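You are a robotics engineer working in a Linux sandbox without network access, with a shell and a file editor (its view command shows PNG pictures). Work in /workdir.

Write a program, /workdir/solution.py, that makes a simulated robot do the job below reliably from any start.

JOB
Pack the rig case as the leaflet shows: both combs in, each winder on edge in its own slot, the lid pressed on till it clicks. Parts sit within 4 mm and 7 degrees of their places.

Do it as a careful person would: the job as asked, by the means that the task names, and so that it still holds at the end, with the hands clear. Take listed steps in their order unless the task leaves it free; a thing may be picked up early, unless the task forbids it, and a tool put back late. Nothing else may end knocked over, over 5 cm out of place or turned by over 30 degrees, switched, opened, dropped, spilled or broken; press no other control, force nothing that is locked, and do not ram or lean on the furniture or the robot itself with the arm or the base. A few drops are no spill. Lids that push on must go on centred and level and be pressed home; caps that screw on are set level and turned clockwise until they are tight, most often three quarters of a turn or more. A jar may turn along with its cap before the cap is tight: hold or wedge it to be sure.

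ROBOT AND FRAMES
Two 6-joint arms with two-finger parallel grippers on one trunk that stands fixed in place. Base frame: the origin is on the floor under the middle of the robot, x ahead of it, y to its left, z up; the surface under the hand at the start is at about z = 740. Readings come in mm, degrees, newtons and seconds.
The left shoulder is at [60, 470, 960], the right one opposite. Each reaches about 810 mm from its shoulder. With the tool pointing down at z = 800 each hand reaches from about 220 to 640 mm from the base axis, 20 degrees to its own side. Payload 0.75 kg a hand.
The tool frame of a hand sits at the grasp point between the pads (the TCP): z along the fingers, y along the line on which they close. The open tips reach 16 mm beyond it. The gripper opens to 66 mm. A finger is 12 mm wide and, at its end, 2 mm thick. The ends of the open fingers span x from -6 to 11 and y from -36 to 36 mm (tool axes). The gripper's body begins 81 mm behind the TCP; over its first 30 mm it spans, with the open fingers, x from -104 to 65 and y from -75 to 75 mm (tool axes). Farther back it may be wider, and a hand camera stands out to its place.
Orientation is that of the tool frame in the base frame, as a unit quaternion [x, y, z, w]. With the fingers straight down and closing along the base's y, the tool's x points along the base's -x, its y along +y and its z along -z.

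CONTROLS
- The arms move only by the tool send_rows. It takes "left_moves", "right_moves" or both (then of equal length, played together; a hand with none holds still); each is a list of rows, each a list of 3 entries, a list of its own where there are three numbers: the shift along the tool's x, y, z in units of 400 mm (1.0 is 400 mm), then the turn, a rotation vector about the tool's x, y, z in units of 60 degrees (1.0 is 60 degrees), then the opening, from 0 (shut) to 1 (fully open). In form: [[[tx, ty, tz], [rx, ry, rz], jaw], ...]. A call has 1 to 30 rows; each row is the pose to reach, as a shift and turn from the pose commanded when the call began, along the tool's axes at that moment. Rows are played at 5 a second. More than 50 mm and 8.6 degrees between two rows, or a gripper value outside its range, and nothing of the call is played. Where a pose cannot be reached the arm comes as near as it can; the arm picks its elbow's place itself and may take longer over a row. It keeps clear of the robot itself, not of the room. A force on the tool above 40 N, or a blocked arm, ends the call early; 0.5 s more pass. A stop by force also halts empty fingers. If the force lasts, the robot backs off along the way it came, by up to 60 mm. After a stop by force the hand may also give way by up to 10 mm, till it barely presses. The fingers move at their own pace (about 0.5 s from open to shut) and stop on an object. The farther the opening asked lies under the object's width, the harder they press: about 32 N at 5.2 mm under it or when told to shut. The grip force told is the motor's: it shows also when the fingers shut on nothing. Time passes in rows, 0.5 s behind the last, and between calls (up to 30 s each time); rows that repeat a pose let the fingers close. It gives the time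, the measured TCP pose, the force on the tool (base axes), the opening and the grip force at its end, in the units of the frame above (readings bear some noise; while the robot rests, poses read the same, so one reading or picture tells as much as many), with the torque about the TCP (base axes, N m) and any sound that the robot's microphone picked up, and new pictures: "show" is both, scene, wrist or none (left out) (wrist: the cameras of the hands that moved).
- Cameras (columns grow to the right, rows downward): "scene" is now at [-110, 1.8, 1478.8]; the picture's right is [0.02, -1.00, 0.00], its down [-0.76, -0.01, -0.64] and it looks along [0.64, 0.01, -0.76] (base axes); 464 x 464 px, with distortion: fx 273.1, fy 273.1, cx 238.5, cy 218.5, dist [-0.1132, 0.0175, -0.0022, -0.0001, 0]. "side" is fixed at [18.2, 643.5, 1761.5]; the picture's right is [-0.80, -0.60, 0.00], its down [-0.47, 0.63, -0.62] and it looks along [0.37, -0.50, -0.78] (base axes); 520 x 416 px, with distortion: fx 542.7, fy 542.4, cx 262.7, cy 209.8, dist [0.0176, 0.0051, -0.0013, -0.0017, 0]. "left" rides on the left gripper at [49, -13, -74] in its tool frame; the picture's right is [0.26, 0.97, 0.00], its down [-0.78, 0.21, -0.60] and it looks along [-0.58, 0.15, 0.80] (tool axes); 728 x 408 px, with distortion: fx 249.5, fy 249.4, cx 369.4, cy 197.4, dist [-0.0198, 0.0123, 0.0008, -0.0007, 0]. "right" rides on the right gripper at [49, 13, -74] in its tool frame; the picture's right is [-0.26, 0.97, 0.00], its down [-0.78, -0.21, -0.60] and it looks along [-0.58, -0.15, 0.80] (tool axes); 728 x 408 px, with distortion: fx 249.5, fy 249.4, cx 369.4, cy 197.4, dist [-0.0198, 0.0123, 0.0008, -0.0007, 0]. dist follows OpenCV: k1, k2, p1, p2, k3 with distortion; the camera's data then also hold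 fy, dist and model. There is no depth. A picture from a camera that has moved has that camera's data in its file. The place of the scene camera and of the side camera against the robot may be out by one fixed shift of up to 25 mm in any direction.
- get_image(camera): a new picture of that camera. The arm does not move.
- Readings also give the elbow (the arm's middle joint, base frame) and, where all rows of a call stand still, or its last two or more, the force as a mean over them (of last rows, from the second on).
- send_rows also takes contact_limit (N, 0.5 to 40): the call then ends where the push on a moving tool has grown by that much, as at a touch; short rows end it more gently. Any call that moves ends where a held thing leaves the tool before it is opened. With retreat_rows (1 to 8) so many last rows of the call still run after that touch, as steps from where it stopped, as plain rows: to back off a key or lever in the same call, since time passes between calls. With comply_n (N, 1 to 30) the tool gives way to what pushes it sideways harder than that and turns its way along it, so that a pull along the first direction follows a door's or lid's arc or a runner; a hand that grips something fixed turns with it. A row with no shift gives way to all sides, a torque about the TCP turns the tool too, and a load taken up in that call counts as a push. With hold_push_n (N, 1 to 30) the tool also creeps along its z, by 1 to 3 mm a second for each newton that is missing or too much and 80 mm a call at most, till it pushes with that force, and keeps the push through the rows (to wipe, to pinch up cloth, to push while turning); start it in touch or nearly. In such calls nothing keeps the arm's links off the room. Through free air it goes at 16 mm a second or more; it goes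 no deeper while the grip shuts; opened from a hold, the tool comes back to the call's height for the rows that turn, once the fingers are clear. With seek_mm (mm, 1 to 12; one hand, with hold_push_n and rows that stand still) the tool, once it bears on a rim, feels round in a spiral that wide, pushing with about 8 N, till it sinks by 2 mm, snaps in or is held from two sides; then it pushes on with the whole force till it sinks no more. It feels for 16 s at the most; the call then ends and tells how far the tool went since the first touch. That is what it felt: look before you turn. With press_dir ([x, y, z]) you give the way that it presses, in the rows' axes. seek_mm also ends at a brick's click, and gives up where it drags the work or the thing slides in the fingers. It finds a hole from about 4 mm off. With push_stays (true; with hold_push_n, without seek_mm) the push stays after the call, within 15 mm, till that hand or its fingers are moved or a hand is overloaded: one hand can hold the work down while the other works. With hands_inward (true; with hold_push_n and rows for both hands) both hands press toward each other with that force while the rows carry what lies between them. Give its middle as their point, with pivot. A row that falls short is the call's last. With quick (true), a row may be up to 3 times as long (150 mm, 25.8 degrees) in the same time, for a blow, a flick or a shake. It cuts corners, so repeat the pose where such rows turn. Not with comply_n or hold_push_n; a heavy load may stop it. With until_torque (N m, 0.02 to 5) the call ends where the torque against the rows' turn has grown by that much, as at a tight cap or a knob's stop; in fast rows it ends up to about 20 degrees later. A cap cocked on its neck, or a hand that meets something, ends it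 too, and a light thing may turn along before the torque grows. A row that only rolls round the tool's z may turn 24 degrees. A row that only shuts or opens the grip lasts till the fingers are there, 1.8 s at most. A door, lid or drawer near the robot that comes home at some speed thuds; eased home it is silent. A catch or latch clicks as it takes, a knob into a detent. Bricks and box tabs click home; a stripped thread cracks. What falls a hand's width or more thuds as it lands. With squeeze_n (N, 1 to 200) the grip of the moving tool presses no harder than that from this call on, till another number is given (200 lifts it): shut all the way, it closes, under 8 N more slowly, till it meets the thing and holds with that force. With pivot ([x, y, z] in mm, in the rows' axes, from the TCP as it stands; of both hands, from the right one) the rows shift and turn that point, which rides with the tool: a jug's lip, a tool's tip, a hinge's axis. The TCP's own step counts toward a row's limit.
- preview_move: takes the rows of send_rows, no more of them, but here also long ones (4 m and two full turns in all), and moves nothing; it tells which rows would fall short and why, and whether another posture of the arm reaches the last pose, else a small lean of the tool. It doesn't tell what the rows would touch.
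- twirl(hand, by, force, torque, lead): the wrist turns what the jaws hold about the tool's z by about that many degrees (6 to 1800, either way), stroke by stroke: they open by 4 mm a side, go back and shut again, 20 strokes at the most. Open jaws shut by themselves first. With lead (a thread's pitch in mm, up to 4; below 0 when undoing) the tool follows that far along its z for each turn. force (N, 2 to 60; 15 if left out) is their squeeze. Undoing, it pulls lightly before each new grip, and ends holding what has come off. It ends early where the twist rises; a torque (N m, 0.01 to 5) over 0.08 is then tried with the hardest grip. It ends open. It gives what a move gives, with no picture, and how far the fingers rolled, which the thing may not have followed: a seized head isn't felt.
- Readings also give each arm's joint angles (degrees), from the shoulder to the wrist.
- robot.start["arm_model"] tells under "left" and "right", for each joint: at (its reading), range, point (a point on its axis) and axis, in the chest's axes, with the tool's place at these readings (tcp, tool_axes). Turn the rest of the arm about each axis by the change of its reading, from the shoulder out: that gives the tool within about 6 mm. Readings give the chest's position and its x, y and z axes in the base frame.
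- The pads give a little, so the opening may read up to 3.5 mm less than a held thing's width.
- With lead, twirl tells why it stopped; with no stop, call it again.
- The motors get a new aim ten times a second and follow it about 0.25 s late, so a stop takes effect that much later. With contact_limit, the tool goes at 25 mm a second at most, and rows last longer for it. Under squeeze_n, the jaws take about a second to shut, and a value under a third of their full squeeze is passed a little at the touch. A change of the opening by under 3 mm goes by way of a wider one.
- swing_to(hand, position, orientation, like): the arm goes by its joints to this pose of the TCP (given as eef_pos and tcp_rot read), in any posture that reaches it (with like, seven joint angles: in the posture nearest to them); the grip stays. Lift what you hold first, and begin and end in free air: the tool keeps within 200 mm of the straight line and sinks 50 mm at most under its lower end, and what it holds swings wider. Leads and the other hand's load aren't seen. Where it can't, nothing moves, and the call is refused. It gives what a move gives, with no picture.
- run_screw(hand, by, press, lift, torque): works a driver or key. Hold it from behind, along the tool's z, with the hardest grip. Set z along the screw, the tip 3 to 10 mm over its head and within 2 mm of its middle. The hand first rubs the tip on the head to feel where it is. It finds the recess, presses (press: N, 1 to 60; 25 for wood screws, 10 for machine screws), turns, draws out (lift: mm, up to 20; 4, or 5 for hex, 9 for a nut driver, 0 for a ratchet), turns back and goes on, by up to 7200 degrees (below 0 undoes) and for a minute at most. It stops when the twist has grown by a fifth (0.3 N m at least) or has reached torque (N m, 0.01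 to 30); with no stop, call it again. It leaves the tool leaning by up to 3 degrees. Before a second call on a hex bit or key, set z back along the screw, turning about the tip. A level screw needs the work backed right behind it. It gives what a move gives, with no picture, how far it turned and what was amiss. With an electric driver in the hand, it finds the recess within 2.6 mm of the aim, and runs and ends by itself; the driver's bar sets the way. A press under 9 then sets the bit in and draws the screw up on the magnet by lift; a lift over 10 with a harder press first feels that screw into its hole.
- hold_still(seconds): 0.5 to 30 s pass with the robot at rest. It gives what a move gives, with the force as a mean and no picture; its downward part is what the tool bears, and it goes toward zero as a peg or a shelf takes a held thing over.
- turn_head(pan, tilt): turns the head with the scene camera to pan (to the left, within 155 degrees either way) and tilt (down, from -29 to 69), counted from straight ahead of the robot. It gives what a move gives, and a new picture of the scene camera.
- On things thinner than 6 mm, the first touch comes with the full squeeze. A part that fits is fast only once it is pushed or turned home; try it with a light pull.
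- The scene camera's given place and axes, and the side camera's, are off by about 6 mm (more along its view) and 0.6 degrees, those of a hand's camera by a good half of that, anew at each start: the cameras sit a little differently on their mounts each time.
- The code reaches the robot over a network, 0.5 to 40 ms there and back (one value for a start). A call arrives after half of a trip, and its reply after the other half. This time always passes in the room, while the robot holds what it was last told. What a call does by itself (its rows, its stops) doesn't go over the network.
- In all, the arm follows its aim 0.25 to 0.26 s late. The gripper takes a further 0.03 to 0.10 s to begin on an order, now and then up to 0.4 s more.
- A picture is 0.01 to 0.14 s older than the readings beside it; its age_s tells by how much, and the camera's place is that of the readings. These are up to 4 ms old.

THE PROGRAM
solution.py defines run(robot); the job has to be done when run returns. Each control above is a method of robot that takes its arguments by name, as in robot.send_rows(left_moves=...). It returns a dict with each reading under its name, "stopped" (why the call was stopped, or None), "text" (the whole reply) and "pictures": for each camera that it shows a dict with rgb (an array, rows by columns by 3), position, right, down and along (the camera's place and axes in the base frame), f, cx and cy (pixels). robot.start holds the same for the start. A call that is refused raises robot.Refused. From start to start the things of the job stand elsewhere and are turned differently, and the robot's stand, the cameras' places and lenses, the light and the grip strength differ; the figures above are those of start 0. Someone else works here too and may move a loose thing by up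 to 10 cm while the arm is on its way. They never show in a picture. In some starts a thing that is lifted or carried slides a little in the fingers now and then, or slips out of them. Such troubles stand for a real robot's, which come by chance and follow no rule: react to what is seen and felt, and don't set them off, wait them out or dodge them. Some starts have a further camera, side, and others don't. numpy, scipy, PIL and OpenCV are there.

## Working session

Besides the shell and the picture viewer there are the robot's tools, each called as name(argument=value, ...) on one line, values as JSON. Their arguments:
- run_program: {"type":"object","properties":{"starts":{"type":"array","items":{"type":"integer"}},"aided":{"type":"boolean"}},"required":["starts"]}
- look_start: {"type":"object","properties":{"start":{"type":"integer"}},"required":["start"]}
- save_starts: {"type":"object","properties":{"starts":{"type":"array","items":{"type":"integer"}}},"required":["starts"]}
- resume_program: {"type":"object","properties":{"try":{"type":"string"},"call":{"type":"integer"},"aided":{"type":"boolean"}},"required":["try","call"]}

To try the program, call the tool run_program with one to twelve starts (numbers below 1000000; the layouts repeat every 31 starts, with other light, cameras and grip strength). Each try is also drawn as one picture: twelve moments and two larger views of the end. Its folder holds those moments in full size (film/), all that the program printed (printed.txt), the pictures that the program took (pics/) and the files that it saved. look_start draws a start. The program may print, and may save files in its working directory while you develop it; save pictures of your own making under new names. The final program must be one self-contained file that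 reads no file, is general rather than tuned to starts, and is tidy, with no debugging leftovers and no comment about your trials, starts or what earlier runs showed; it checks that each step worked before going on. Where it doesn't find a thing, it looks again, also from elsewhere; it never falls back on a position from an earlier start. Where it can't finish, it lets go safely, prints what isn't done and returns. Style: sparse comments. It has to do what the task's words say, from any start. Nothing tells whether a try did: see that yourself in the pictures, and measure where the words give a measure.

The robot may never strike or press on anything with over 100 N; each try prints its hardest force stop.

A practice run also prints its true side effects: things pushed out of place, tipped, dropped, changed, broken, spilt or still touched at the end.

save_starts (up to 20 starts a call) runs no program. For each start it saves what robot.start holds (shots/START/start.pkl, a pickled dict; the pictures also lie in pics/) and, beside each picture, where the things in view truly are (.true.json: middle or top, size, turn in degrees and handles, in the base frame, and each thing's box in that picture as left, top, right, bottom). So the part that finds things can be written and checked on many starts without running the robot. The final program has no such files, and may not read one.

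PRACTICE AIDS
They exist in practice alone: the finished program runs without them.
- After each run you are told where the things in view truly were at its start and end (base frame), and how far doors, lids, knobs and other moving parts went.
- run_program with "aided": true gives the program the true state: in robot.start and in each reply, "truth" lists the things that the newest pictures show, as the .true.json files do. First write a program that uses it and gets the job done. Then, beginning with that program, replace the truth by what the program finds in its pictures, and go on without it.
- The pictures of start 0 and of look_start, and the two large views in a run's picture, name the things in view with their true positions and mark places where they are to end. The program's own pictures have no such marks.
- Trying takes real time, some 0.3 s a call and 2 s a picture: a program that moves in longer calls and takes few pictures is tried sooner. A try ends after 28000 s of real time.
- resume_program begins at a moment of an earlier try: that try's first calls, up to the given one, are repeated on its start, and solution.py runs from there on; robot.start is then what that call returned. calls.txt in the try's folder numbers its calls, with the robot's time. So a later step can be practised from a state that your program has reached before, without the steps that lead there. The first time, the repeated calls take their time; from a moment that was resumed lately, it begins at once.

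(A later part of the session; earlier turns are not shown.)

```bash
cd /workdir && cat mk.sh rp.py rec.py lg.sh pic.py; head -c 1500 runs/035_start31004/calls.txt; ls runs/035_start31004/pics | head -20
```

```text
#!/bin/bash
# mk.sh [extra files] : dev build
cd /workdir; (echo "import os; os.environ['OMP_NUM_THREADS']=os.environ['OPENBLAS_NUM_THREADS']='1'"; cat src/*.py "$@" rec.py) > solution.py; python3 -m py_compile solution.py
import sys; sys.path.insert(0,'/workdir')
from replay import *
G=load('/workdir/solution.py'); replay(G,'runs/'+sys.argv[1]); print(sys.argv[1],'replayed')


import os, pickle, time, traceback
_F=[None]
def log(*a):
    if _F[0] is None: _F[0]=open(os.environ.get('LOGF','log.txt'),'w')
    with np.printoptions(precision=1,suppress=True,linewidth=200):
        print('[%d %.0fs]'%(Rec.n,Rec.t),*[round(float(x),2) if isinstance(x,(float,np.floating)) else ' '.join(str(x).split()).replace('[ ','[') for x in a],file=_F[0],flush=True)
class Rec:
    n=0;t=0;truth=[];all={};origin=None
    def __init__(s,robot):
        for h in ('left','right'):
            if h not in robot.start['pictures']: robot.start['pictures'][h]=robot.get_image(camera=h)['pictures'][h]
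        s.r=robot;s.start=robot.start;s.Refused=robot.Refused;s.f=None if type(robot).__name__=='Replay' else open('rec.pkl','wb');s.put('start',{},s.start)
    def put(s,name,kw,r):
        if isinstance(r,dict):
            Rec.t=r.get('t',Rec.t)
            if r.get('pictures'):
                Rec.truth=[t for t in r.get('truth',[]) if 'yaw' in t]
                for t in Rec.truth:
                    if t['name']=='case kit board' and Rec.origin is None: Rec.origin=np.array(t['centre'])+[25,0,2]
                    Rec.all[t['name']+(str(np.round(np.array(t['centre'])/20)) if 'comb' in t['name'] else '')]=t
            r={**r,'pictures':{c:{k:v for k,v in p.items() if k!='rgb'} for c,p in r.get('pictures',{}).items()}}
        if s.f: pickle.dump((name,kw,r),s.f);s.f.flush()
    def __getattr__(s,name):
        def call(**kw):
            Rec.n+=1
            try: r=getattr(s.r,name)(**kw)
            except s.Refused as e:
                s.put(name,kw,str(e)); log('REFUSED',name,e); raise
            s.put(name,kw,r)
            if r.get('stopped'): log('STOPPED',r['stopped'])
            for k in r:
                if not k.startswith(('left','right','chest','head')) and k not in ('stopped','text','t','truth','pictures','taken'): log('EXTRA',k,r[k])
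            return r
        return call
def true_near(thing):
    c=[t for t in Rec.truth if thing.name in t['name']]
    if not c or thing.pose is None or Rec.origin is None: return ''
    t=min(c,key=lambda t:norm(np.array(t['centre'])-Rec.origin-thing.pose[:3,3]))
    yaw=np.arctan2(thing.pose[1,0],thing.pose[0,0])/DEG-t['yaw']-90*(thing.kind=='comb')
    return 'est-true %s yaw %.1f tilt %.1f/%d'%(np.round(thing.pose[:3,3]+Rec.origin-t['centre'],1),(yaw+90)%180-90,np.arccos(np.clip(thing.pose[2,2],-1,1))/DEG,t['tilt'])
def tw(t): return np.r_[t[:3],t[3:]/DEG]
def note(tag,thing=None,goal=None): log('   ',tag,*(['off',tw(gap(goal,thing.pose))] if thing else []))
_print=print
def print(*a,**k):
    _print(*a,**k)
    if 'file' not in k: log('SAY',*a)
def _wrap(owner,name,after):
    f=getattr(owner,name) if not isinstance(owner,dict) else owner[name]
    def g(*a,**k):
        t=time.process_time(); r=f(*a,**k); _T[name]=_T.get(name,0)+time.process_time()-t; after(r,*a,**k); return r
    if isinstance(owner,dict): owner[name]=g
    else: setattr(owner,name,g)
_T={}
def _keep(r,v,*a,**k): v.last=r; v.fits=getattr(v,'fits',[])+[r]
_wrap(View,'locate',_keep); _wrap(View,'track',_keep)
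def _look(v,cell,arm,**k): v.n=Rec.n; log('  look',arm.name,'' if v.located else 'UNLOCATED','' if arm.calibrated else 'mount %.2f'%arm.mount_share,'n',v.last.matched,'share',v.last.share,'corr',tw(gap(v.last.motion@v.last.pose,v.last.pose)),'w',arm.width); HOOK('look',v,cell,arm)
_wrap(Cell,'look',_look)
def _follow(r,cell,v,thing,*a,**k): (thing.packed and norm(v.pose[:3,3]-thing.pose[:3,3])>150 and r) or log('    follow',thing.name,r,v.last.matched,v.last.share,'moved',tw(gap(inv(v.last.motion)@v.last.pose,v.last.pose)),true_near(thing)); HOOK('follow',v,cell,thing)
_wrap(Cell,'follow',_follow)
def _move(r,cell,arm,postures,*a,**k): norm(gap(arm.tool_at(postures[-1]),arm.tool)[:3])>7 and log('      move',arm.name,'err',tw(gap(arm.tool_at(postures[-1]),arm.tool)),'dq*10',(arm.q-postures[-1])/DEG*10,'q',np.round(arm.q/DEG))
_wrap(Cell,'move',_move)
def _plan(p,cell,thing,giver=None):
    U=turn(EX,-90*p.face)
    log('PLAN',thing.name,'at',thing.pose[:3,3],p.arm.name,p.purpose,'cost',p.cost,'face',p.face,'pad',apply(U@p.held,PAD),'pitch',np.arcsin((U@p.held)[2,0])/DEG,'skew',gap(U@p.held,U@p.grasp)[3:]/DEG,'goal',p.goal[:3,3],'lean',np.arccos(min(1,abs(p.goal[2,2])))/DEG)
_wrap(globals(),'plan_move',_plan)
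def HOOK(*a): pass
cv2.setNumThreads(1)
_run=run
def run(robot):
    try: _run(Rec(robot))
    except Exception:
        log(traceback.format_exc()); print('CRASH',traceback.format_exc()[-300:])
    log('cpu',time.process_time(),{k:round(v,1) for k,v in _T.items()})
#!/bin/bash
# lg.sh run from to
awk -F'[[ ]' -v a=$2 -v b=$3 '($2>=a&&$2<=b)' runs/$1/log.txt | grep -v "follow case" | sed 's/ winder//; s/moved \[[^]]*\]//; s/corr \[[^]]*\]//; s/ [0-9]*s\]/]/; s/  */ /g' | cut -c1-${4:-170}
# pic.py run calls : raw pictures
import sys
from replay import *
import numpy as np
d=glob.glob('runs/'+sys.argv[1])[0]; L=records(d); nums=sorted({int(os.path.basename(f).split('_')[0]) for f in glob.glob(d+'/pics/*.png')})
M=dict(zip([i for i,(n,k,r) in enumerate(L) if isinstance(r,dict) and r['pictures']],nums)); ims=[]
for n in eval(sys.argv[2]):
    im=cv2.imread(glob.glob('%s/pics/%03d_*.png'%(d,M[n]))[0])
    im=np.ascontiguousarray(im[::-1,::-1]) if im.shape[1]==728 else cv2.resize(im[90:350],(728,408))
    im=(255*(im/255.)**.8).astype(np.uint8); cv2.putText(im,str(n),(5,20),0,.7,(0,255,0),2); ims.append(im)
while len(ims)>1 and len(ims)%2: ims.append(ims[0]*0)
cv2.imwrite('v/a.png',np.vstack([np.hstack(ims[i:i+2]) for i in range(0,len(ims),2)]))
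1 1.9 s swing_to
2 3.6 s swing_to
3 4.6 s turn_head
4 10.2 s send_rows
5 10.9 s send_rows
6 14.2 s send_rows
7 15.0 s send_rows
8 17.1 s send_rows
9 17.8 s send_rows
10 20.4 s send_rows
11 21.1 s send_rows
12 23.4 s send_rows
13 24.1 s send_rows
14 28.0 s send_rows
15 31.3 s send_rows
16 32.0 s send_rows
17 35.2 s send_rows
18 36.0 s send_rows
19 38.1 s send_rows
20 38.8 s send_rows
21 41.4 s send_rows
22 42.1 s send_rows
23 44.2 s send_rows
24 45.0 s send_rows
25 47.2 s send_rows
26 47.9 s send_rows
27 54.9 s send_rows
28 55.6 s send_rows
29 64.8 s send_rows
30 67.2 s send_rows
31 68.0 s send_rows
32 74.1 s send_rows
33 74.8 s send_rows
34 76.8 s send_rows
35 77.5 s send_rows
36 80.8 s send_rows
37 83.2 s send_rows
38 83.9 s send_rows
39 87.0 s send_rows
40 87.7 s send_rows
41 90.5 s send_rows
42 91.2 s send_rows
43 96.2 s send_rows
44 98.4 s send_rows
45 99.1 s send_rows
46 102.0 s send_rows
47 104.6 s send_rows
48 105.3 s send_rows
49 107.9 s send_rows
50 108.7 s send_rows
51 111.5 s send_rows
52 112.2 s send_rows
53 117.1 s send_rows
54 119.5 s send_rows
55 120.2 s send_rows
56 124.1 s send_rows
57 125.1 s turn_head
58 130.7 s send_rows
59 131.4 s send_rows
60 134.8 s send_rows
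61 135.6 s send_rows
62 141.5 s send_rows
63 144.3 s send_rows
64 145.1 s send_rows
65 147.9 s send_rows
66 148.6 s send_rows
67 151.9 s send_rows
68 152.7 s send_rows
69 155.6 s send_rows
70 157.8 s send_rows
71 158.5 s send_rows
72 161.1 s send_rows
73 161.8 s send_rows
74 165.2 s send_rows
75 16000_left.json
000_left.png
000_right.json
000_right.png
000_scene.json
000_scene.png
000_side.json
000_side.png
003_scene.json
003_scene.png
006_left.json
006_left.png
008_left.json
008_left.png
011_left.json
011_left.png
013_left.json
013_left.png
016_left.json
016_left.png
```

```bash
cd /workdir && cat src/g_find.py src/j_run.py
```

```text
# ---------------------------------------------------------------- finding things

def sight_board(view, bodies):
    """Matches a plan of the board to a picture laid flat; gives the board's pose and the match."""
    level, step, size = TABLE_HEIGHT + BOARD_THICKNESS, 6, 261
    origin = np.array([500., 0, level])
    ground = np.c_[(lattice((0, 0), (size - 1, size - 1), 1) - size // 2) * step, np.zeros(size * size)]
    flat = cv2.remap(view.features, view.project(ground + origin).reshape(size, size, 2).astype(np.float32), None,
                     cv2.INTER_LINEAR, borderMode=cv2.BORDER_REPLICATE)
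    corner, eye = np.array([-210., -414, 0]), 5000 * EZ
    points = np.c_[lattice(corner[:2], (162, 414), step), np.zeros(63 * 139)]
    plan = LOOKS[cast(eye, unit(points - eye), bodies)[1]].reshape(63, 139, 3)
    gain, best = np.float32([1, 1.5, 1.5]), (-1, None)
    for yaw in range(-60, 61, 2):
        turned = cv2.warpAffine(flat.clip([3.5, -.1, -.1], [6, .3, .6]).astype(np.float32),
                                cv2.getRotationMatrix2D((size // 2, size // 2), -yaw, 1), (size, size),
                                borderMode=cv2.BORDER_REPLICATE)
        _, match, _, (column, row) = cv2.minMaxLoc(cv2.matchTemplate(turned * gain, plan * gain, cv2.TM_CCOEFF_NORMED))
        if match > best[0]:
            best = match, pose(origin) @ turn(EZ, yaw) @ pose(ground[row * size + column] - corner)
    return best


class Chart:
    """A picture laid flat just above the board; for each paint a cell is unknown (0), without it (1) or with it (2)."""

    STEP, LEVEL = 2, 10.
    GRID = np.moveaxis(np.mgrid[-320:380:STEP, -540:580:STEP], 0, -1) @ np.eye(2, 3) + LEVEL * EZ

    def __init__(self, view):
        self.view, self.eye = view, view.pose[:3, 3]
        pixels = view.project(self.GRID)
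        clear = view.sees(self.GRID) & (unit(self.eye - self.GRID)[..., 2] > .5)
        looks = cv2.remap(view.features, pixels.astype(np.float32), None, cv2.INTER_LINEAR)
        x, y = self.GRID[..., 0], self.GRID[..., 1]
        board = on_board(self.GRID)
        table = clear & ~board & (x > TABLE_EDGE)
        bare = clear & board & ((abs(x) > 85) | (abs(y) > 130)) & (norm(looks[..., 1:]) < .25)
        looks -= np.median(looks[bare], 0) if bare.sum() > 200 else LOOKS[PAINT['board']]
        masks = colour_masks(looks)
        known = clear & ~np.any(list(masks.values()), 0)
        pale, light = norm(looks[..., 1:]) < .18, np.where(clear, looks[..., 0], 1)
        masks['comb'] = pale & (light > .14) & (cv2.morphologyEx(light, cv2.MORPH_TOPHAT, np.ones((21, 21))) > .22)
        masks['paper'] = pale & ~board & (looks[..., 2] < .5 * np.percentile(np.r_[looks[table, 2], .4], 80))
        self.cells = {}
        for paint, mask in masks.items():
            mask = cv2.morphologyEx((mask & clear).astype(np.uint8), cv2.MORPH_OPEN, disc(1))
            mask = cv2.morphologyEx(mask, cv2.MORPH_CLOSE, disc(5 if paint == 'comb' else 3))
            self.cells[paint] = np.where(mask, 2, known).astype(np.uint8)

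    def blobs(self, paint):
        count, labels, stats, _ = cv2.connectedComponentsWithStats(self.cells[paint] // 2)
        return [self.GRID[labels == k] for k in range(1, count) if stats[k, cv2.CC_STAT_AREA] > 60]

    def at_height(self, points, z):
        return self.eye + (points - self.eye) * (z - self.eye[2]) / np.minimum(points[..., 2:] - self.eye[2], -10)

    def outline(self, corners):
        return (self.at_height(corners, self.LEVEL) - self.GRID[0, 0])[:, :2] / self.STEP

    def erase(self, paint, corners):
        hull = cv2.convexHull(np.round(self.outline(corners))[:, ::-1].astype(np.int32))
        cv2.polylines(self.cells[paint], [hull], True, 0, 3)
        cv2.fillConvexPoly(self.cells[paint], hull, 0)

    def tally(self, paint, corners):
        """Counts the cells of each kind in the rim around a convex body's outline, and within it."""
        outline = self.outline(corners)
        (top, left), (bottom, right) = np.maximum([outline.min(0) - 7, outline.max(0) + 9], 0).astype(int)
        window = self.cells[paint][top:bottom, left:right]
        if not window.size:
            return np.zeros((2, 3))
        zones = np.zeros(window.shape, np.uint8)
        hull = cv2.convexHull(((outline - (top, left))[:, ::-1] * 8).astype(np.int32))
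        cv2.polylines(zones, [hull], True, 3, 13, shift=3)
        cv2.fillConvexPoly(zones, hull, 6, shift=3)
        return np.bincount((zones + window).ravel(), minlength=9).reshape(3, 3)[1:]


def overlap(charts, paint, corners):
    """How well a convex body's outlines agree with the patches of its paint, 0 to 1."""
    rim, within = sum(chart.tally(paint, corners) for chart in charts)
    return within[2] / (within @ [.03, 1, 1] + rim[2] + 10)


def fit_outline(charts, paint, corners, T, scales):
    """Moves a convex body, by about `scales` (a twist), till its outlines agree best."""
    free = np.diag(scales)[np.flatnonzero(scales)]
    result = optimize.minimize(lambda z: .002 * z @ z - overlap(charts, paint, apply(nudged(T, z @ free), corners)),
                               np.zeros(len(free)), method='Nelder-Mead',
                               options=dict(initial_simplex=np.eye(len(free) + 1, len(free), -1), xatol=.1, fatol=.005))
    return -result.fun, nudged(T, result.x @ free)


def guesses(charts, thing, terrain):
    """The poses in which the part could have made the patches of its colour, by places, the likeliest first."""
    found, seeds = [], []
    for chart in charts:
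        for blob in chart.blobs(thing.colour):
            _, sizes, axes = np.linalg.svd(blob - blob.mean(0), full_matrices=False)
            spare = sizes[0] * np.sqrt(3 / len(blob)) - thing.patch[:, 0].max()
            for middle in [blob.mean(0) + k * spare * axes[0] for k in (SIDES if spare > 35 else [0])]:
                if all(norm(middle - other) > 18 or abs(axes[0] @ axis) < .95 for other, axis in seeds):
                    seeds.append((middle, axes[0]))
                    found += stances(charts, chart, thing, terrain, middle, axes[0])
    places, scales = [], np.r_[5, 5, 4, np.array([7, 7, 5]) * DEG]
    found.sort(key=lambda guess: -guess[0])
    while found and len(places) < 4:
        here = [guess for guess in found if apart(guess[1], found[0][1])[0] < 25]
        found = [guess for guess in found if apart(guess[1], here[0][1])[0] >= 25]
        firsts = {abs(T[2, 2]) > .5: (T, near) for _, T, near in reversed(here)}
        scores, poses = zip(*(fit_outline(near, thing.colour, thing.patch, T, scales) for T, near in firsts.values()))
        places.append((max(scores), poses))
    return [poses for score, poses in sorted(places, key=lambda place: -place[0]) if score > .35]


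def stances(charts, chart, thing, terrain, middle, direction):
    around = middle + lattice((-30, -30, 0), (30, 30, 0))
    near = [other for other in charts if other is chart or other.tally(thing.colour, around)[1, 1:].sum() > 300]
    for roll in (0, 90) if thing.kind != 'lid' else (0,):
        T = turn(EZ, heading(direction)) @ turn(EX, roll)
        hull = apply(T, thing.hull)
        T[:3, 3] = chart.at_height(middle, np.median(terrain.height(middle + hull)) - hull[:, 2].min())
        yield *fit_outline(near, thing.colour, thing.patch, T, [10, 10, 0, 0, 0, 10 * DEG]), near


def overview(cell):
    """Looks for the whole board with the head, one way after another; gives the chart and the base's pose by it."""
    for arm in cell.arms:
        cell.park(arm)
    for pan, tilt in ((0, 48), (-25, 52), (25, 52), (0, 35)):
        view = View(cell.call(cell.robot.turn_head, pan=pan, tilt=tilt)['pictures']['scene'], 2000., 1.7)
        camera, fixed = view.pose, cell.bodies()[:2]
        view.pose = inv(sight_board(view, fixed)[1]) @ camera
        L = lever(view.pose[:3, 3])
        fit = view.locate(fixed, cell.bodies()[2:], L @ spread([8, 8, 12], [1, 1, 1.5]) @ L.T)
        if fit.share > .5 and fit.matched > 300:
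            view.pose, board = fit.pose, camera @ inv(fit.pose)
            board = pose((*board[:2, 3], TABLE_HEIGHT + BOARD_THICKNESS)) @ turn(EZ, rotvec(board)[2] / DEG)
            return Chart(view), inv(board)
    raise Setback('the kit board is not in sight')


def find_leaflet(charts):
    """The pose of the leaflet's foot, by its white sheet."""
    corners = apply(SHEET_LEAN, lattice(*SHEET.extent))
    feet = [pose((x, y, -BOARD_THICKNESS)) for x, y in lattice((140, -400), (340, 400), 40)]
    foot = max(feet, key=lambda T: sum(chart.tally('paper', apply(T, corners))[1] @ [0, -1, 1] for chart in charts))
    return fit_outline(charts, 'paper', corners, foot, [20, 20, 0, 0, 0, 10 * DEG])[1]


def read_stripes(view, sheet):
    """The colours of the stripes in the leaflet's picture from above, nearest first; None if one is not clear."""
    order = {}
    for kind, (a, b) in STRIPES.items():
        stripes = lattice((0, a, -5), (0, b, 5), 1) + np.outer(FIRST_STRIPE + STRIPE_PITCH * np.arange(5), EZ)[:, None]
        pixels = view.project(apply(sheet, stripes))
        masks = colour_masks(1.5 * cv2.remap(view.features, pixels.astype(np.float32), None, cv2.INTER_LINEAR))
        votes = np.transpose([(masks[colour] & view.shows(pixels)).mean(1) for colour in COLOURS])
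        order[kind] = [COLOURS[k] for k in votes.argmax(1)]
        if len(set(order[kind])) < 5 or (votes.max(1) < .6 * votes.sum(1) + .02).any():
            return None
    return order


def read_leaflet(cell, charts):
    """Finds the leaflet and reads the winders' order from it."""
    panel, spent = (0, np.mean(list(STRIPES.values())), FIRST_STRIPE + 2 * STRIPE_PITCH), []
    cov = spread([6, 6, .5], [.2, .5, 2])
    for distance in (230, 190, 270, 170, 210, 250):
        with contextlib.suppress(Setback):
            sheet = charts[0].view.track((SHEET, find_leaflet(charts) @ SHEET_LEAN), cell.bodies(), cov).pose
            cell.leaflet = sheet @ inv(SHEET_LEAN)
            view = cell.inspect(apply(sheet, panel), distance, cell.arms, spent, unit(EZ - sheet[:3, 0] * 2))
            spent.append(view.pose[:3, 3])
            charts = charts + [Chart(view)]
            order = read_stripes(view, view.track((SHEET, sheet), cell.bodies(), cov).pose)
            note('leaflet %s' % order)
            if order:
                return order
    raise Setback('the leaflet cannot be read')


def closeness(view, thing, T, share=1):
    """About how many pixels a picture gives a millimetre of the part's middle share, less as more of it is hidden."""
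    return view.sees(apply(T, share * thing.patch)).mean() ** 2 * view.focal[0] / norm(T[:3, 3] - view.pose[:3, 3])


def seen_closely(charts, thing, T, shares=(1,)):
    return any(closeness(chart.view, thing, T, share) > .6 for chart in charts for share in shares)


def prove(cell, charts, thing, T):
    """Fits a guess to the closest pictures; gives how well it agrees (0 to 1), on how many points, and the pose."""
    charts = sorted(charts, key=lambda chart: -closeness(chart.view, thing, T))[:3]
    cov, matched, shown = spread([4, 3, 3], [2 if thing.kind == 'lid' else 9, 3, 2], T), 0, 10
    for chart in charts + charts[:1]:
        fit = chart.view.track((thing.shape, T), cell.bodies(thing), cov)
        matched, shown = matched + fit.matched, shown + fit.shown
        if fit.share > .5:
            T, cov = fit.pose, fit.cov + spread(.4, .4)
    corners = apply(T, thing.patch)
    sunk = (-BOARD_THICKNESS * ~on_board(corners, -4) - corners[:, 2]).max()
    return matched / shown * overlap(charts, thing.colour, corners) ** .5 - .04 * max(sunk - 5, 0), matched, T


def identify(cell, charts, thing, poses, terrain):
    """The best of these poses, if any is good; a comb's outline does not tell which way its teeth point."""
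    poses = [T for T in poses if seen_closely(charts, thing, T, (1, .6))]
    score, _, T = max([(0, 0, None)] + [prove(cell, charts, thing, T) for T in poses], key=lambda proof: proof[0])
    if thing.kind == 'comb' and score > .2:
        score, _, T = max((prove(cell, charts, thing, T @ turn(EX, roll)) for roll in range(0, 360, 30)),
                          key=lambda proof: proof[0] ** 2 * proof[1])
    if score > .2:
        level_score, _, level = prove(cell, charts, thing, terrain.levelled(thing, T))
        if level_score > score - .06:
            score, T = max(score, level_score), level
    note('identify %s %.2f' % (thing.name, score))
    return T if score > (.55 if thing.winder else .45) else None


def search(cell, charts, thing):
    """Looks for a part wherever its colour shows, and then all over the board."""
    terrain, visited = Terrain(cell.bodies(cell.lid)), []
    twins = [twin for twin in cell.things if twin.colour == thing.colour]
    known = [apply(twin.pose, twin.patch) for twin in twins if twin.pose is not None]
    known.append(apply(cell.leaflet @ SHEET_LEAN, lattice(*SHEET.extent)))
    for distance in (210, 250) * 7:
        for chart, corners in itertools.product(charts, known):
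            chart.erase(thing.colour, corners)
        guessed = guesses(charts, thing, terrain)
        if visited or guessed and seen_closely(charts, thing, guessed[0][0]):
            thing.pose = identify(cell, charts, thing, sum(guessed, ()), terrain)
        places = [(poses[0][:3, 3], 2) for poses in guessed]
        places += [(p, 1) for p in lattice((-150, -330, 0), (90, 330, 0), 240)]
        places = [p for p, looks in places if sum(norm(p - q) < 50 for q in visited) < looks]
        if thing.pose is not None or not places:
            return
        visited.append(places[0])
        with contextlib.suppress(Setback):
            charts.append(Chart(cell.inspect(places[0], distance, cell.arms, [chart.eye for chart in charts])))


def strike_missing(cell, chart, *sure):
    """Forgets the loose parts that the chart shows not to be where they were; tells if there were any."""
    missing = []
    for thing in cell.things:
        if thing.pose is not None and not thing.packed and thing not in sure:
            _, without, painted = chart.tally(thing.colour, apply(thing.pose, thing.patch))[1]
            if without > 1.5 * painted + 30:
                note('missing %s %d %d' % (thing.name, without, painted))
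                missing.append(thing)
                thing.pose = None
    return bool(missing)


def take_stock(cell, charts=None):
    """Finds the parts whose place is not known; larger ones first, as they hide smaller twins."""
    charts = charts or [overview(cell)[0]]
    strike_missing(cell, charts[0])
    for thing in sorted(cell.things, key=lambda thing: -thing.half[0]):
        if thing.pose is None:
            search(cell, charts, thing)
            thing.check_seat()


def audit(cell, things):
    """Looks at these parts, from several sides if need be; tells whether they all sit in their places."""
    spent, doubtful = [], list(things)
    for suspect in things:
        for distance in (170, 150, 190):
            if suspect in doubtful:
                view = cell.inspect(suspect.home[:3, 3], distance, cell.arms, spent, unit(EZ - EX))
                spent = spent[-2:] + [view.pose[:3, 3]]
                cell.follow_case(view)
                doubtful = [t for t in doubtful if not (closeness(view, t, t.home) > .7 and cell.confirm(view, t))]
        if suspect in doubtful:
            if not cell.follow(view, suspect, spread([3, 3, 4], 4)):
                suspect.pose = None
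            suspect.check_seat()
    return all(thing.packed for thing in things)


# ---------------------------------------------------------------- the job

TRIES = 8
SURVEY = [(0, 70), (-140, 110), (-110, 290), (100, 290), (120, 110)]


def calibrate(cell, arm):
    """Looks over this arm's half of the board until it is known where its hand truly is; gives the charts."""
    for distance in (250, 220, 290):
        with contextlib.suppress(Setback):
            views = [cell.inspect(np.array([x, y * arm.side, 0.]), distance, [arm]) for x, y in SURVEY]
            if all(view.located for view in views[-3:]) and arm.mount_share > .75:
                arm.calibrated = True
                return [Chart(view) for view in views if view.located]
        arm.forget()
    raise Setback(f'the {arm.name} hand cannot make out the board')


def give_seats(cell, order):
    for comb, (kind, y) in zip(cell.combs, BAY.items()):
        comb.base, comb.seat = cell.case, pose((0, y, CASE_FLOOR + comb.half[2]))
        for winder in cell.winders:
            if winder.kind == kind:
                x, z = (order[kind].index(winder.colour) - 2) * SLOT_PITCH, COMB_BASE - comb.half[2] + winder.half[2]
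                winder.base, winder.seat = comb, pose((x, 0, z)) @ turn(EZ, 90)
    cell.lid.base, cell.lid.seat = cell.case, pose((CASE_FLANGE + cell.lid.half[2]) * EZ) @ turn(EZ, 90)


def prepare(cell):
    for arm in cell.arms:
        cell.swing(arm, cell.PARK)
        cell.parked.add(arm)
    chart, stand = overview(cell)
    charts = [chart]
    for arm in cell.arms:
        arm.stand = stand
        charts += calibrate(cell, arm)
        stand = shifted(stand, arm.state[:3])
    give_seats(cell, read_leaflet(cell, charts))
    take_stock(cell, charts)
    if all(comb.pose is not None for comb in cell.combs):
        cell.combs[0].pose, cell.combs[1].pose = sorted((comb.pose for comb in cell.combs), key=lambda T: -T[1, 3])
    for thing in cell.things:
        thing.check_seat()


def next_part(cell, tries):
    """The leaflet's order; within a step the far slots come first, as the hand leans over the near ones."""
    steps = ['comb', *BAY, 'lid']
    return min((thing for thing in cell.things if not thing.packed), default=cell.lid,
               key=lambda thing: (steps.index(thing.kind), tries[thing] // 3, -thing.seat[0, 3]))


def work(cell):
    tries, checked = collections.Counter(), False
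    while not (cell.clicked and cell.lid.packed):
        thing = cell.due = next_part(cell, tries)
        tries[thing] += 1
        if tries[thing] > TRIES:
            raise Setback(f'gave up on the {thing.name}')
        try:
            if any(part.pose is None for part in cell.things):
                take_stock(cell)
            for part in cell.things:
                if part.hinders(thing, tries[thing] % 3 == 0):
                    pack(cell, part)
            if thing is cell.lid:
                checked = checked or audit(cell, cell.winders)
                if checked:
                    close_case(cell)
            elif not thing.packed and (tries[thing] == 1 or audit(cell, uppermost(cell))):
                checked = False
                pack(cell, thing)
        except Setback as trouble:
            print(f'{thing.name}: {trouble}')
            recover(cell)


def uppermost(cell):
    """The packed parts that carry no other."""
    packed = [thing for thing in cell.things if thing.packed]
    return [thing for thing in packed if all(other.base is not thing for other in packed)]


def close_case(cell):
    if not (cell.clicked or cell.lid.check_seat()):
        pack(cell, cell.lid)
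    press_lid(cell)
    audit(cell, [cell.lid])


def run(robot):
    cell = Cell(robot)
    try:
        prepare(cell)
        work(cell)
    except Setback as trouble:
        left_out = ', '.join(thing.name for thing in cell.things if not thing.packed)
        print(f'Stopped: {trouble}. Not in place: {left_out or "nothing"}. The lid is not pressed home.')
    else:
        print('The case is packed and its lid has clicked.')
    for arm in cell.arms:
        with contextlib.suppress(Setback):
            cell.park(arm)
```

```bash
cd /workdir && cat src/i_pack.py src/f_cell.py
```

```text
# ---------------------------------------------------------------- picking and placing

def approach(cell, thing, giver=None):
    """Brings a hand over the part and looks, until the part is seen to lie as planned."""
    for attempt in range(4):
        if thing.pose is None:
            raise Setback('not found')
        plan, before = plan_move(cell, thing, giver), thing.pose
        normal = (thing.pose @ turn(EX, 90 * plan.face))[:3, 2]
        plan.arm.jaw = 2 * girth(thing, plan.face)[0] + 30 if giver else WIDE
        cell.transit(plan.arm, shifted(thing.pose @ plan.grasp, HOVER * normal))
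        view, rivals = cell.look(plan.arm), []
        if not giver:
            terrain = cell.terrain(thing)
            thing.pose = terrain.settled(thing)
            rivals = [T for T in (before, terrain.levelled(thing, before)) if max(apart(T, thing.pose)) > 3]
        rivals += [thing.pose @ turn(EX, 180)] * (thing.kind == 'comb' and plan.face % 2)
        if not cell.follow(view, thing, spread([4, 4, 2], [2.5, 2.5, 4]), rivals):
            thing.pose = thing.pose if giver else None
            raise Setback('not where it was')
        if not (attempt or giver) and strike_missing(cell, Chart(view), thing):
            take_stock(cell)
        elif max(apart(before, thing.pose)) < 6:
            return plan
    raise Setback('does not lie still')


def drag(cell, thing, plan):
    arm, tool, offset = plan.arm, thing.pose @ plan.grasp, gap(thing.pose, plan.goal)[:3]
    offset += 2 * unit(offset * [1, 1, 0])
    cell.set_jaw(arm, 0)
    cell.glide(arm, shifted(tool, 12 * EZ), pace=.2)
    cell.glide(arm, *(shifted(tool, way) for way in (-10 * EZ, offset - 10 * EZ, offset + 50 * EZ)), pace=.12)
    unmoved = [thing.pose @ turn(EX, roll) for roll in (-18, 0, 18)]
    thing.pose, arm.jaw = plan.goal, WIDE
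    if not cell.follow(cell.look(arm), thing, spread([6, 6, 2], [3, 3, 6]), unmoved):
        thing.pose = None
        raise Setback('did not slide as meant')
    note('dragged', thing, plan.goal)


def pick(cell, thing, plan, giver=None):
    """Takes the part from where it lies, or from the other hand."""
    arm, width, terrain = plan.arm, 2 * girth(thing, plan.face)[0], cell.terrain(thing)
    normal, tool = (thing.pose @ turn(EX, 90 * plan.face))[:3, 2], thing.pose @ plan.grasp
    openings = np.minimum(plan.span + np.array([16, 13, 10, 7]), WIDE)
    arm.jaw = min(openings, key=lambda opening: terrain.crowding(tool, opening) - opening / 4)
    cell.glide(arm, shifted(tool, 20 * normal), pace=.2)
    for step, height in enumerate((12, 4, 0, 0)):
        if step == 2 and not cell.follow(cell.look(arm), thing, spread(1.5, 2)):
            raise Setback('not seen between the fingers')
        pad = apply(arm.tool, PAD)
        miss = apply(thing.pose @ plan.grasp, PAD) + height * normal - pad
        note('pickmiss %d %s jaw %.1f span %.1f' % (step, (miss @ np.c_[tool[:3, 1], normal]).round(1), arm.jaw, plan.span))
        if norm(miss) > 1.2:
            cell.nudge(arm, miss, pad)
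    note('grasp', thing, arm.tool @ inv(plan.grasp))
    cell.set_jaw(arm, 0)
    if not width - 5 < arm.width < plan.span + 4:
        thing.pose = thing.pose if giver else None
        raise Setback('the fingers missed it')
    arm.load, arm.grip, arm.source = thing, inv(plan.held), giver.source if giver else thing.pose
    if giver:
        giver.load = None
        cell.set_jaw(giver, giver.width + 12)
        cell.withdraw(giver, 55)
        cell.park(giver)
    else:
        cell.glide(arm, shifted(arm.tool, (52 - apply(thing.pose, thing.hull)[:, 2].min()) * EZ), pace=.3)
    askew = [arm.tool @ inv(nudged(plan.held, share * gap(plan.held, plan.grasp) * [0, 0, 0, 0, 1, 1]))
             for share in np.linspace(0, 1, int(apart(plan.held, plan.grasp)[1] / 7) + 1)[1:] if width > 20]
    cell.follow_load(arm, cell.look(arm), askew)
    note('held %s' % (gap(inv(arm.grip), plan.held)[3:] / DEG).round())


def observe(cell, arm, homing):
    """Corrects the load's pose and, on its way home, that of the case and of the comb that takes it."""
    view, base = cell.look(arm), arm.load.base
    if homing:
        cell.follow_case(view)
        if base is not cell.case:
            cell.follow(view, base, spread([.4, .4, .1], [.05, .05, .2]))
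        cell.follow_load(arm, view)


def lower(cell, arm, goal, rims):
    """Brings the load over the pose goal() and feels it down past rims at these heights; tells if it got past."""
    thing, top, bottom = arm.load, max(rims, default=0), min(rims, default=0)
    weights, play, near = ([1, .5], 1, 7) if thing.winder else ([1, 1], .3, 3)

    def miss():
        return apply(goal() @ inv(thing.pose), thing.foot) - thing.foot

    observe(cell, arm, rims)
    cell.glide(arm, shifted(goal(), (top + 14) * EZ) @ inv(arm.grip), pace=.2)
    note('aligned', thing, goal())
    observe(cell, arm, rims)
    held_up = wiggles = slides = 0
    for _ in range(45):
        height, yaw = -miss()[2], gap(thing.pose, goal())[5]
        blocked = held_up > 3 and arm.force[2] > 3 or held_up > 10
        note('p %.1f f %.1f w %d' % (held_up, arm.force[2], wiggles), thing, goal())
        if height < .8 or cell.clicked or blocked and (wiggles == 3 or not rims or height < near):
            break
        if rims and abs(yaw) > play * DEG and (blocked or height > bottom):
            cell.roll(arm, .8 * yaw / arm.tool[2, 2])
        offset = miss()[:2]
        beside = norm(offset * weights) > .5
        if blocked and (slides == 3 or not beside):
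            wiggles, slides, step = wiggles + 1, 0, 1 if arm.force[2] < 7 else -1
            cell.wiggle(arm, 1.5 + 1.5 * wiggles, step)
            observe(cell, arm, rims)
        elif blocked:
            slides, step = slides + 1, .5 if arm.force[2] < 7 else -1
            cell.nudge(arm, np.r_[unit(offset) * np.clip(norm(offset), .8, 2.5), -step], thing.foot)
        else:
            wary = beside and any(0 < height - rim < 5 for rim in rims)
            step = 1.5 if wary else min(3.5 if height > bottom - 2 else 5, height + .5)
            gain = np.interp(norm(offset), (1, 4), (.55, .8))
            cell.nudge(arm, np.r_[np.clip(gain * offset, -3, 3), -step], thing.foot)
        held_up = max((1 if blocked else .85) * held_up + step - (height + miss()[2]), 0)
    past = cell.clicked or not rims or -miss()[2] < bottom - 2.5
    for _ in range(2):
        if past and rims and thing.winder and abs(miss()[1]) > 1.2:
            cell.nudge(arm, .7 * miss() * EY, thing.foot)
            note('centred', thing, goal())
    return past


def place(cell, arm, goal, homing):
    """Sets the load down at a pose, lets go, and looks where it came to lie."""
    thing = arm.load
    base = thing.base if homing else cell.case
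    seat = inv(base.pose) @ goal
    cell.transit(arm, shifted(goal, 50 * EZ) @ inv(arm.grip))
    for _ in range(2):
        if lower(cell, arm, lambda: base.pose @ seat, RIMS[thing.kind] if homing else ()):
            break
        cell.glide(arm, shifted(goal, 45 * EZ) @ inv(arm.grip))
    else:
        raise Setback('does not go in')
    let_go(cell, arm)
    if not cell.follow(cell.look(arm), thing, spread([2, 2, 3], 3)):
        thing.pose = None
        raise Setback('not where it was set down')
    note('released', thing, goal)


def let_go(cell, arm):
    arm.load = None
    if not arm.jaw:
        cell.set_jaw(arm, arm.width + 10)
    cell.withdraw(arm)
    arm.jaw = WIDE


def pack(cell, thing):
    """Brings a part to its place, if need be by way of the other hand or the board; just aside if it is not due."""
    for _ in range(6):
        plan = approach(cell, thing)
        if plan.purpose == 'drag':
            drag(cell, thing, plan)
            continue
        pick(cell, thing, plan)
        arm, tool = plan.arm, plan.goal @ inv(plan.arm.grip)
        cramped = arm.strain(tool) > 30 or cell.terrain().crowding(tool, arm.width + 6) > 18
        if cramped or apart(inv(arm.grip), plan.held)[1] > 14:
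            plan = plan._replace(purpose='aside', goal=plan_aside(cell, arm))
        if plan.purpose == 'pass':
            cell.transit(arm, tool)
            cell.follow_load(arm, cell.look(arm))
            plan = approach(cell, thing, arm)
            pick(cell, thing, plan, arm)
        place(cell, plan.arm, plan.goal, plan.purpose == 'home')
        if plan.purpose == 'home':
            break
        if thing is not cell.due:
            return
    if not (thing.check_seat() or audit(cell, [thing])):
        raise Setback('does not sit right')


def recover(cell):
    """Takes the hands clear of the work, setting down on the board what they hold."""
    for arm in sorted(set(cell.arms) - cell.parked, key=lambda arm: bool(arm.load)):
        arm.mishaps.append(arm.q)
        for attempt in range(4):
            with contextlib.suppress(Setback):
                if arm.load and not cell.clicked and attempt < 3:
                    if not attempt:
                        cell.withdraw(arm, 30)
                    place(cell, arm, plan_aside(cell, arm), False)
                else:
                    let_go(cell, arm)
                break


def press_lid(cell):
    """Presses beside the handle with shut fingers until the lid clicks."""
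    spot = cell.lid.home[:3, 3] + [-22, 0, 0]
    _, arm, tool = plan_touch(cell, cell.terrain(), spot, -50 * EZ)
    cell.transit(arm, shifted(tool, 45 * EZ))
    cell.set_jaw(arm, 0)
    cell.glide(arm, shifted(tool, 14 * EZ), pace=.2)
    for _ in range(25):
        cell.shift(arm, np.outer([2, 4], -EZ))
        note('press %.1f %s' % (arm.force[2], np.round(apply(arm.tool, TIP) - spot, 1)))
        if arm.force[2] > (20 if cell.clicked else 33):
            break
    cell.withdraw(arm, 55)
    if not cell.clicked:
        raise Setback('no click')


# ---------------------------------------------------------------- moving and looking

class Cell:
    """The robot and what it knows of the table, in the frame of the board."""

    PARK = np.array([0, 0, 88, 0, 75, 0]) * DEG

    def __init__(self, robot):
        self.robot = robot
        self.arms = [Arm(robot.start, name) for name in ('left', 'right')]
        self.board, self.case = (board_shape(), np.eye(4)), Thing('case', 'case')
        self.case.pose, self.case.packed = np.eye(4), True
        self.leaflet = self.due = None
        self.combs = [Thing('comb', 'comb') for _ in BAY]
        self.winders = [Thing(kind, colour) for kind in BAY for colour in COLOURS]
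        self.lid = Thing('lid', 'blue')
        self.things = self.combs + self.winders + [self.lid]
        self.parked = set()
        self.clicked = False

    def other(self, arm):
        return self.arms[arm is self.arms[0]]

    def bodies(self, *without):
        return [self.board] + [t.body for t in [self.case] + self.things if t.pose is not None and t not in without]

    def terrain(self, *without):
        leaflet = [(leaflet_shape(), self.leaflet)] * (self.leaflet is not None)
        return Terrain(self.bodies(*without, *(arm.load for arm in self.arms)) + leaflet)

    def call(self, control, **arguments):
        try:
            reply = control(**arguments)
        except self.robot.Refused as refusal:
            raise Setback(str(refusal)) from refusal
        self.clicked |= self.due is self.lid and any(sound in str(reply.get('heard')) for sound in ('snap', 'click'))
        for arm in self.arms:
            arm.read(reply)
            if arm.load:
                arm.load.pose = arm.tool @ arm.grip
        return reply

    def conclude(self, arm, reply, aim):
        trouble = reply['stopped'] or arm.astray(aim) and 'the arm fell short'
        arm.aim = arm.q.copy() if trouble else aim
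        arm.in_step &= not trouble and 'out of reach' not in reply['text']
        for hand in self.arms:
            if hand.load and hand.width < 4:
                hand.load.pose = None
                hand.load, trouble = None, 'slipped out of the fingers'
        if trouble:
            raise Setback(trouble)

    def swing(self, arm, q):
        """Moves by an absolute order, after which the commanded pose is known exactly."""
        T, arm.way = arm.kin.forward(q), np.sign(q - arm.q)
        reply = self.call(self.robot.swing_to, hand=arm.name, position=T[:3, 3].tolist(),
                          orientation=Rotation.from_matrix(T[:3, :3]).as_quat().tolist())
        arm.in_step = True
        self.conclude(arm, reply, q)

    def play(self, arm, aims, **options):
        for chunk in np.array_split(aims, (len(aims) + 20) // 21):
            reply = self.call(self.robot.send_rows, **{arm.name + '_moves': arm.rows(chunk)}, **options)
            self.conclude(arm, reply, chunk[-1])
        return reply

    def move(self, arm, postures, pace=.8):
        before = arm.q
        self.play(arm, arm.aims(arm.paced(postures, pace)))
        arm.learn_lag(before, .25)

    def glide(self, arm, *tools, pace=.25):
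        """Moves the tool through these poses along straight lines."""
        self.move(arm, [q for a, b in zip((arm.tool, *tools), tools) for q in arm.line(a, b)], pace)

    def shift(self, arm, shifts):
        """Shifts the command without turning it; the arm follows such rows more exactly."""
        aim, q, start = arm.aim, arm.q, arm.kin.forward(arm.aim)
        aims = arm.kin.inverse(np.array([shifted(start, offset) for offset in shifts]))
        if not (aims[:, 1] < arm.kin.limits[1, 1]).all():
            raise Setback('out of reach')
        self.play(arm, aims)
        asked, turned = arm.aim - aim, arm.q - q
        arm.way = np.clip(arm.way + (asked - turned) / arm.FRICTION + turned * (asked * turned > 0) / (.1 * DEG), -1, 1)

    def nudge(self, arm, offset, point):
        rows = int(np.clip(norm(offset) / 2, 2, 10))
        self.shift(arm, np.linspace(0, arm.shift_for(np.asarray(offset), point), rows + 1)[1:])

    def roll(self, arm, angle):
        """Turns the last joint alone, taking up its play."""
        play, arm.way[5] = (np.sign(angle) - arm.way[5]) * arm.FRICTION[5], np.sign(angle)
        self.play(arm, [arm.aim + np.eye(6)[5] * (angle + play)])

    def wiggle(self, arm, radius, sink):
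        phase = np.arange(1, 21) / 20
        size = radius * np.minimum(phase / .75, (1 - phase) / .25)
        self.shift(arm, np.c_[size * np.cos(21 * phase), size * np.sin(21 * phase), -sink * phase])

    def set_jaw(self, arm, width):
        arm.jaw = float(np.clip(width, 0, WIDE))
        self.play(arm, [arm.aim])

    def withdraw(self, arm, height=45):
        """Draws the open fingers up in their own plane."""
        across = arm.tool[:3, 1]
        self.glide(arm, shifted(arm.tool, height * unit(EZ - across * across[2])), pace=.3)

    def travel(self, arm, goal):
        """Moves by the joints to a posture, on the flattest arc that clears the table's things and the robot."""
        if not arm.in_step:
            self.swing(arm, arm.q - np.array([0, 4, 0, 0, 0, 0]) * DEG)
        terrain, outline = self.terrain(), arm.outline()
        share = np.linspace(0, 1, int(np.clip(2 * arm.strides(arm.q, goal), 4, 24)))[:, None]
        arcs = []
        for up, forth in itertools.product((0, 2, 5, 9, 14, 20), (0, 5, 11)):
            bump = np.sin(np.pi * share).clip(0) ** .7 * DEG * np.array([0, -1.5 * up, up - forth, 0, .3 * up, 0])
            path = arm.q + share * (goal - arm.q) + bump
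            tools = np.array([arm.tool_at(q) for q in path])
            depth = terrain.depth(apply(tools, outline), 16, 20) + (20 - arm.room(tools, outline)).clip(0)
            arcs.append((10 * (depth - np.interp(share[:, 0], (0, 1), depth[[0, -1]])).max() + up + 4 * forth, path))
        note('arc %d' % np.argmin([arc[0] for arc in arcs])) if np.argmin([arc[0] for arc in arcs]) % 3 else 0
        self.move(arm, cheapest(arcs)[1][1:])

    def park(self, arm):
        if arm not in self.parked:
            self.travel(arm, np.r_[self.PARK[:5], np.clip(arm.q[5], -2, 2)])
            self.parked.add(arm)

    def transit(self, arm, tool):
        """Brings the tool over the table; the other arm makes way unless it holds something."""
        goal = arm.joints(tool)
        if not self.other(arm).load:
            self.park(self.other(arm))
        self.parked.discard(arm)
        self.travel(arm, goal)

    def inspect(self, target, distance, arms, spent=(), toward=EZ):
        """Looks at a point from as near `toward` as is handy, and from none of the places `spent`."""
        terrain, options = self.terrain(), []
        for arm in arms:
            eyes = arm.leanings(target) @ pose(distance * EZ)
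            tools = eyes @ DOWN @ turn(EY, 16) @ pose(-arm.mount[:3, 3])
            way = np.nan_to_num(abs(arm.rough_joints(tools) - arm.q)).max(1)
            cost = arm.strain(tools) + 16 * (1 - eyes[:, :3, 2] @ toward) + way / 2 + (arm in self.parked)
            cost += terrain.depth(apply(tools, arm.outline()), 16, 30)
            cost += sum(4 * np.exp(-(norm(eyes[:, :3, 3] - place) / 60) ** 2) for place in spent)
            options.append((cost.min(), arm, tools[cost.argmin()]))
        cost, arm, tool = cheapest(options)
        if cost > 40:
            raise Setback('no view of that place')
        arm.jaw = WIDE
        self.transit(arm, tool)
        return self.look(arm)

    def look(self, arm):
        """Takes a picture with the hand's camera and corrects the arm's estimate by it."""
        view = View(self.play(arm, [arm.aim], show='wrist')['pictures'][arm.name])
        if not arm.calibrated:
            arm.find_mount(view)
        view.pose = arm.tool @ arm.mount
        for hand in self.arms:
            for hull in finger_hulls(hand.width) + list(HAND_CORNERS.reshape(-1, 8, 3)) * (hand is not arm):
                view.hide(apply(hand.tool, hull))
        fixed, loose = self.bodies()[:2], self.bodies()[2:]
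        for doubt in (0, 30) if arm.calibrated else (0,):
            view.pose, H, prior = arm.camera_prior(doubt)
            fit = view.locate(fixed, loose, prior, wide=np.trace(prior) > 6)
            view.located = fit.share > .55 and fit.matched > 40 and (arm.calibrated or fit.weakest > .35)
            if view.located:
                arm.absorb(H, prior, fit)
                break
        view.pose = arm.tool @ arm.mount
        if arm.load:
            arm.load.pose = arm.tool @ arm.grip
        return view

    def follow(self, view, thing, cov, rivals=(), least=.5):
        """Corrects a part's pose by a picture, also trying the poses `rivals`; tells whether the part was there."""
        others = self.bodies(thing)

        def best(fit, poses):
            return max([fit] + [view.track((thing.shape, T), others, cov) for T in poses],
                       key=lambda rival: rival.evidence * (1.2 if rival is fit else 1))

        fit = best(view.track(thing.body, others, cov), rivals)
        if thing.colour in COLOURS:
            offset, unexplained = view.slide(thing, fit.pose, others)
            if unexplained > (15 if thing.winder else 30):
                return False
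            if norm(offset) > 3:
                fit = view.track((thing.shape, fit.pose @ pose(offset)), others, cov)
        elif thing.kind == 'comb' and not thing.packed and all(thing is not arm.load for arm in self.arms):
            if view.belies(thing, fit.pose):
                fit = view.track((thing.shape, fit.pose @ turn(EX, 180)), others, cov)
            if fit.share < .85 and view.sees(apply(fit.pose, thing.patch)).mean() > .7:
                fit = best(fit, [fit.pose @ pose(side * SLOT_PITCH * EX) for side in SIDES])
        found = fit.share > least and fit.matched > 20
        if found:
            thing.pose = fit.pose
        return found

    def follow_case(self, view):
        """Corrects the case and the combs in it, within the play that their stops leave them."""
        for thing in [self.case] + [comb for comb in self.combs if comb.packed]:
            self.follow(view, thing, np.diag((.6 * PLAY) ** 2))
            thing.pose = nudged(thing.home, np.clip(gap(thing.home, thing.pose), -PLAY, PLAY))

    def confirm(self, view, thing):
        """Tells whether a picture shows the part right down in its place."""
        play = ([2, .7, .2], [.5, .3, 1]) if thing.winder else ([.6, .6, .2], [.1, .1, .4])
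        fit = view.track((thing.shape, thing.home), self.bodies(thing), spread(*play, thing.home))
        note('confirm %s %d %.2f' % (thing.name, fit.matched, fit.share))
        if fit.share > .7 and fit.matched > 30:
            thing.pose = fit.pose
            return thing.check_seat()
        return False

    def follow_load(self, arm, view, rivals=()):
        """Corrects where the load sits; a winder held by its faces can only slide and swivel in the pads' plane."""
        thing, pad = arm.load, arm.tool @ pose(PAD + .2 * arm.side * EY)
        snug = spread([2, .3, 2], [.8, 3, 1], pad)
        attempts = [(snug, .5), (9 * snug, .6), (snug, .33)]
        if thing.winder and arm.width < 15:
            held = inv(pad) @ thing.pose
            held = pose(R=rot(np.cross(held[:3, 1], EY) * np.sign(held[1, 1]))) @ held
            held[1, 3] = 0
            thing.pose = pad @ held
            rivals = [pad @ turn(EY, 10 * side) @ held for side in SIDES]
            attempts[0] = spread([3.5, .14, 3.5], [.45, 6, .35], pad), .33
        L = lever(gap(pad, thing.pose)[:3])
        if not any(self.follow(view, thing, L @ cov @ L.T, rivals, least) for cov, least in attempts):
            raise Setback('not seen in the hand')
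        arm.grip = inv(arm.tool) @ thing.pose
```

```bash
cd /workdir && grep -n turn_head runs/035_start31004/calls.txt | tr '\n' ';'; echo; ls runs/035_start31004/pics/*.png | sed 's/.*\///; s/.png//; s/_left/L/; s/_right/R/; s/_scene/S/' | tr '\n' ' '; sed -n '/def slide/,$p' src/b_vision.py
```

```text
3:3 4.6 s turn_head;57:57 125.1 s turn_head;116:116 249.9 s turn_head;200:200 403.4 s turn_head;334:334 621.0 s turn_head;400:400 745.1 s turn_head;437:437 834.6 s turn_head;491:491 937.7 s turn_head;530:530 1030.0 s turn_head;564:564 1108.0 s turn_head;596:596 1180.1 s turn_head;629:629 1252.8 s turn_head;
000L 000R 000S 000_side 003S 006L 008L 011L 013L 016L 020R 022R 025R 027R 030R 032R 035R 039L 042L 044L 048R 051R 053R 057L 061R 064R 066R 070L 073S 075R 078R 082L 084L 086L 090R 093R 096L 099L 102R 105R 108L 111L 113L 115L 119R 121R 123R 127L 130R 133R 135R 138L 141L 143S 145L 147L 150L 153R 155R 157R 161L 164R 166R 170L 172L 174L 176L 180R 182R 185L 188L 191R 193R 195R 199L 201L 203L 207L 212L 216L 218L 233L 235S 237L 239L 241L 244R 247R 249R 252L 254L 258R 262R 266R 271R 273R 286R 290L 294L 298L 301L 303L 315L 319L 323L 327L 332L 334L 345L 348L 352L 356L 358L 360L 371L 374L 377S 379L 381L 383L 386R 388R 390R 394L 397R 399R 402L 404L 406L 408L 412L 416L 420L 423L 425L 437L 443L 446S 448L 451R 453R 455R 457R 460L 464R 466R 469L 471L 474R 476R 479L 481L 485S 487L 489L 492R 494R 496R 499L 502R 504R 508L 510L 513L 517L 521L 524L 526L 539L 541S 543L 546R 548R 550R 552R 555L 558R 560R 564L 566L 569R 571R 574L 576L 578L 581S 583L 586R 588R 590R 592R 595L 598R 600R 603L 606L 608L 610L 613L 616S 618R 620R 622R 624R 626R 629L 632R 634R 637L 639L 641L 644L 646L 649S 651R 653R 655R 657R 659R 662L 665R 667R 670L 672L 674L 676L 680L 683S 685R 688L 691R 693R 695R 698L 701R 703R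 706L 708L 712R 714R 717L 719L 721L 723L     def slide(self, thing, T, others):
        """How far along its length a coloured bar lies from T, and the length in mm that still does not agree."""
        lo, hi, eye = thing.patch[0], thing.patch[-1], self.pose[:3, 3]
        origin, marks = apply(inv(T), eye), np.arange(-hi[0] - 30, hi[0] + 30)
        points = apply(T, np.outer(marks, EX) + np.clip(origin, lo + 3.5, hi - 3.5) * [0, 1, 1])
        rays, pixels = unit(points - eye), self.project(points)
        depth, paint, _, _ = cast(eye, rays, others)
        behind = depth - norm(points - eye)
        telling = self.sees(points) & (behind > 0) & (paint != PAINT[thing.colour])
        uncluttered = (paint > PAINT['table']) | (behind < 45)
        looks = cv2.remap(self.features, pixels[None].astype(np.float32), None, cv2.INTER_LINEAR)[0]
        offsets = np.outer(np.arange(-30, 30.1, .5), EX)
        covered = np.isfinite(slabs(origin, rays @ T[:3, :3], lo + offsets, hi + offsets)[0])
        surely, maybe = (masks[thing.colour][:, None] for masks in (colour_masks(.65 * looks), colour_masks(looks, 1)))
        wrong = np.where(covered, ~maybe, surely & uncluttered[:, None])[telling].sum(0)
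        best = np.argmin(wrong + .3 * norm(offsets))
        return offsets[best], wrong[best]

    def belies(self, comb, T):
        """Whether a comb at T shows a plain face where its slots should be, or slots on its back."""
        facing, marks = unit(apply(inv(T), self.pose[:3, 3]))[2], np.arange(-2.5 * SLOT_PITCH, 2.5 * SLOT_PITCH)
        points = apply(T, np.outer(marks, EX) + np.sign(facing) * comb.half[2] * EZ)
        seen = self.sees(points)
        if abs(facing) < .6 or seen.mean() < .5:
            return False
        light = cv2.remap(self.features, self.project(points[None, seen]).astype(np.float32), None, cv2.INTER_LINEAR)
        bands = (light - light.mean(1))[0, :, 0] * np.exp(2j * np.pi * marks[seen] / SLOT_PITCH)
        return (abs(bands.mean()) > .055) != (facing > 0)
```

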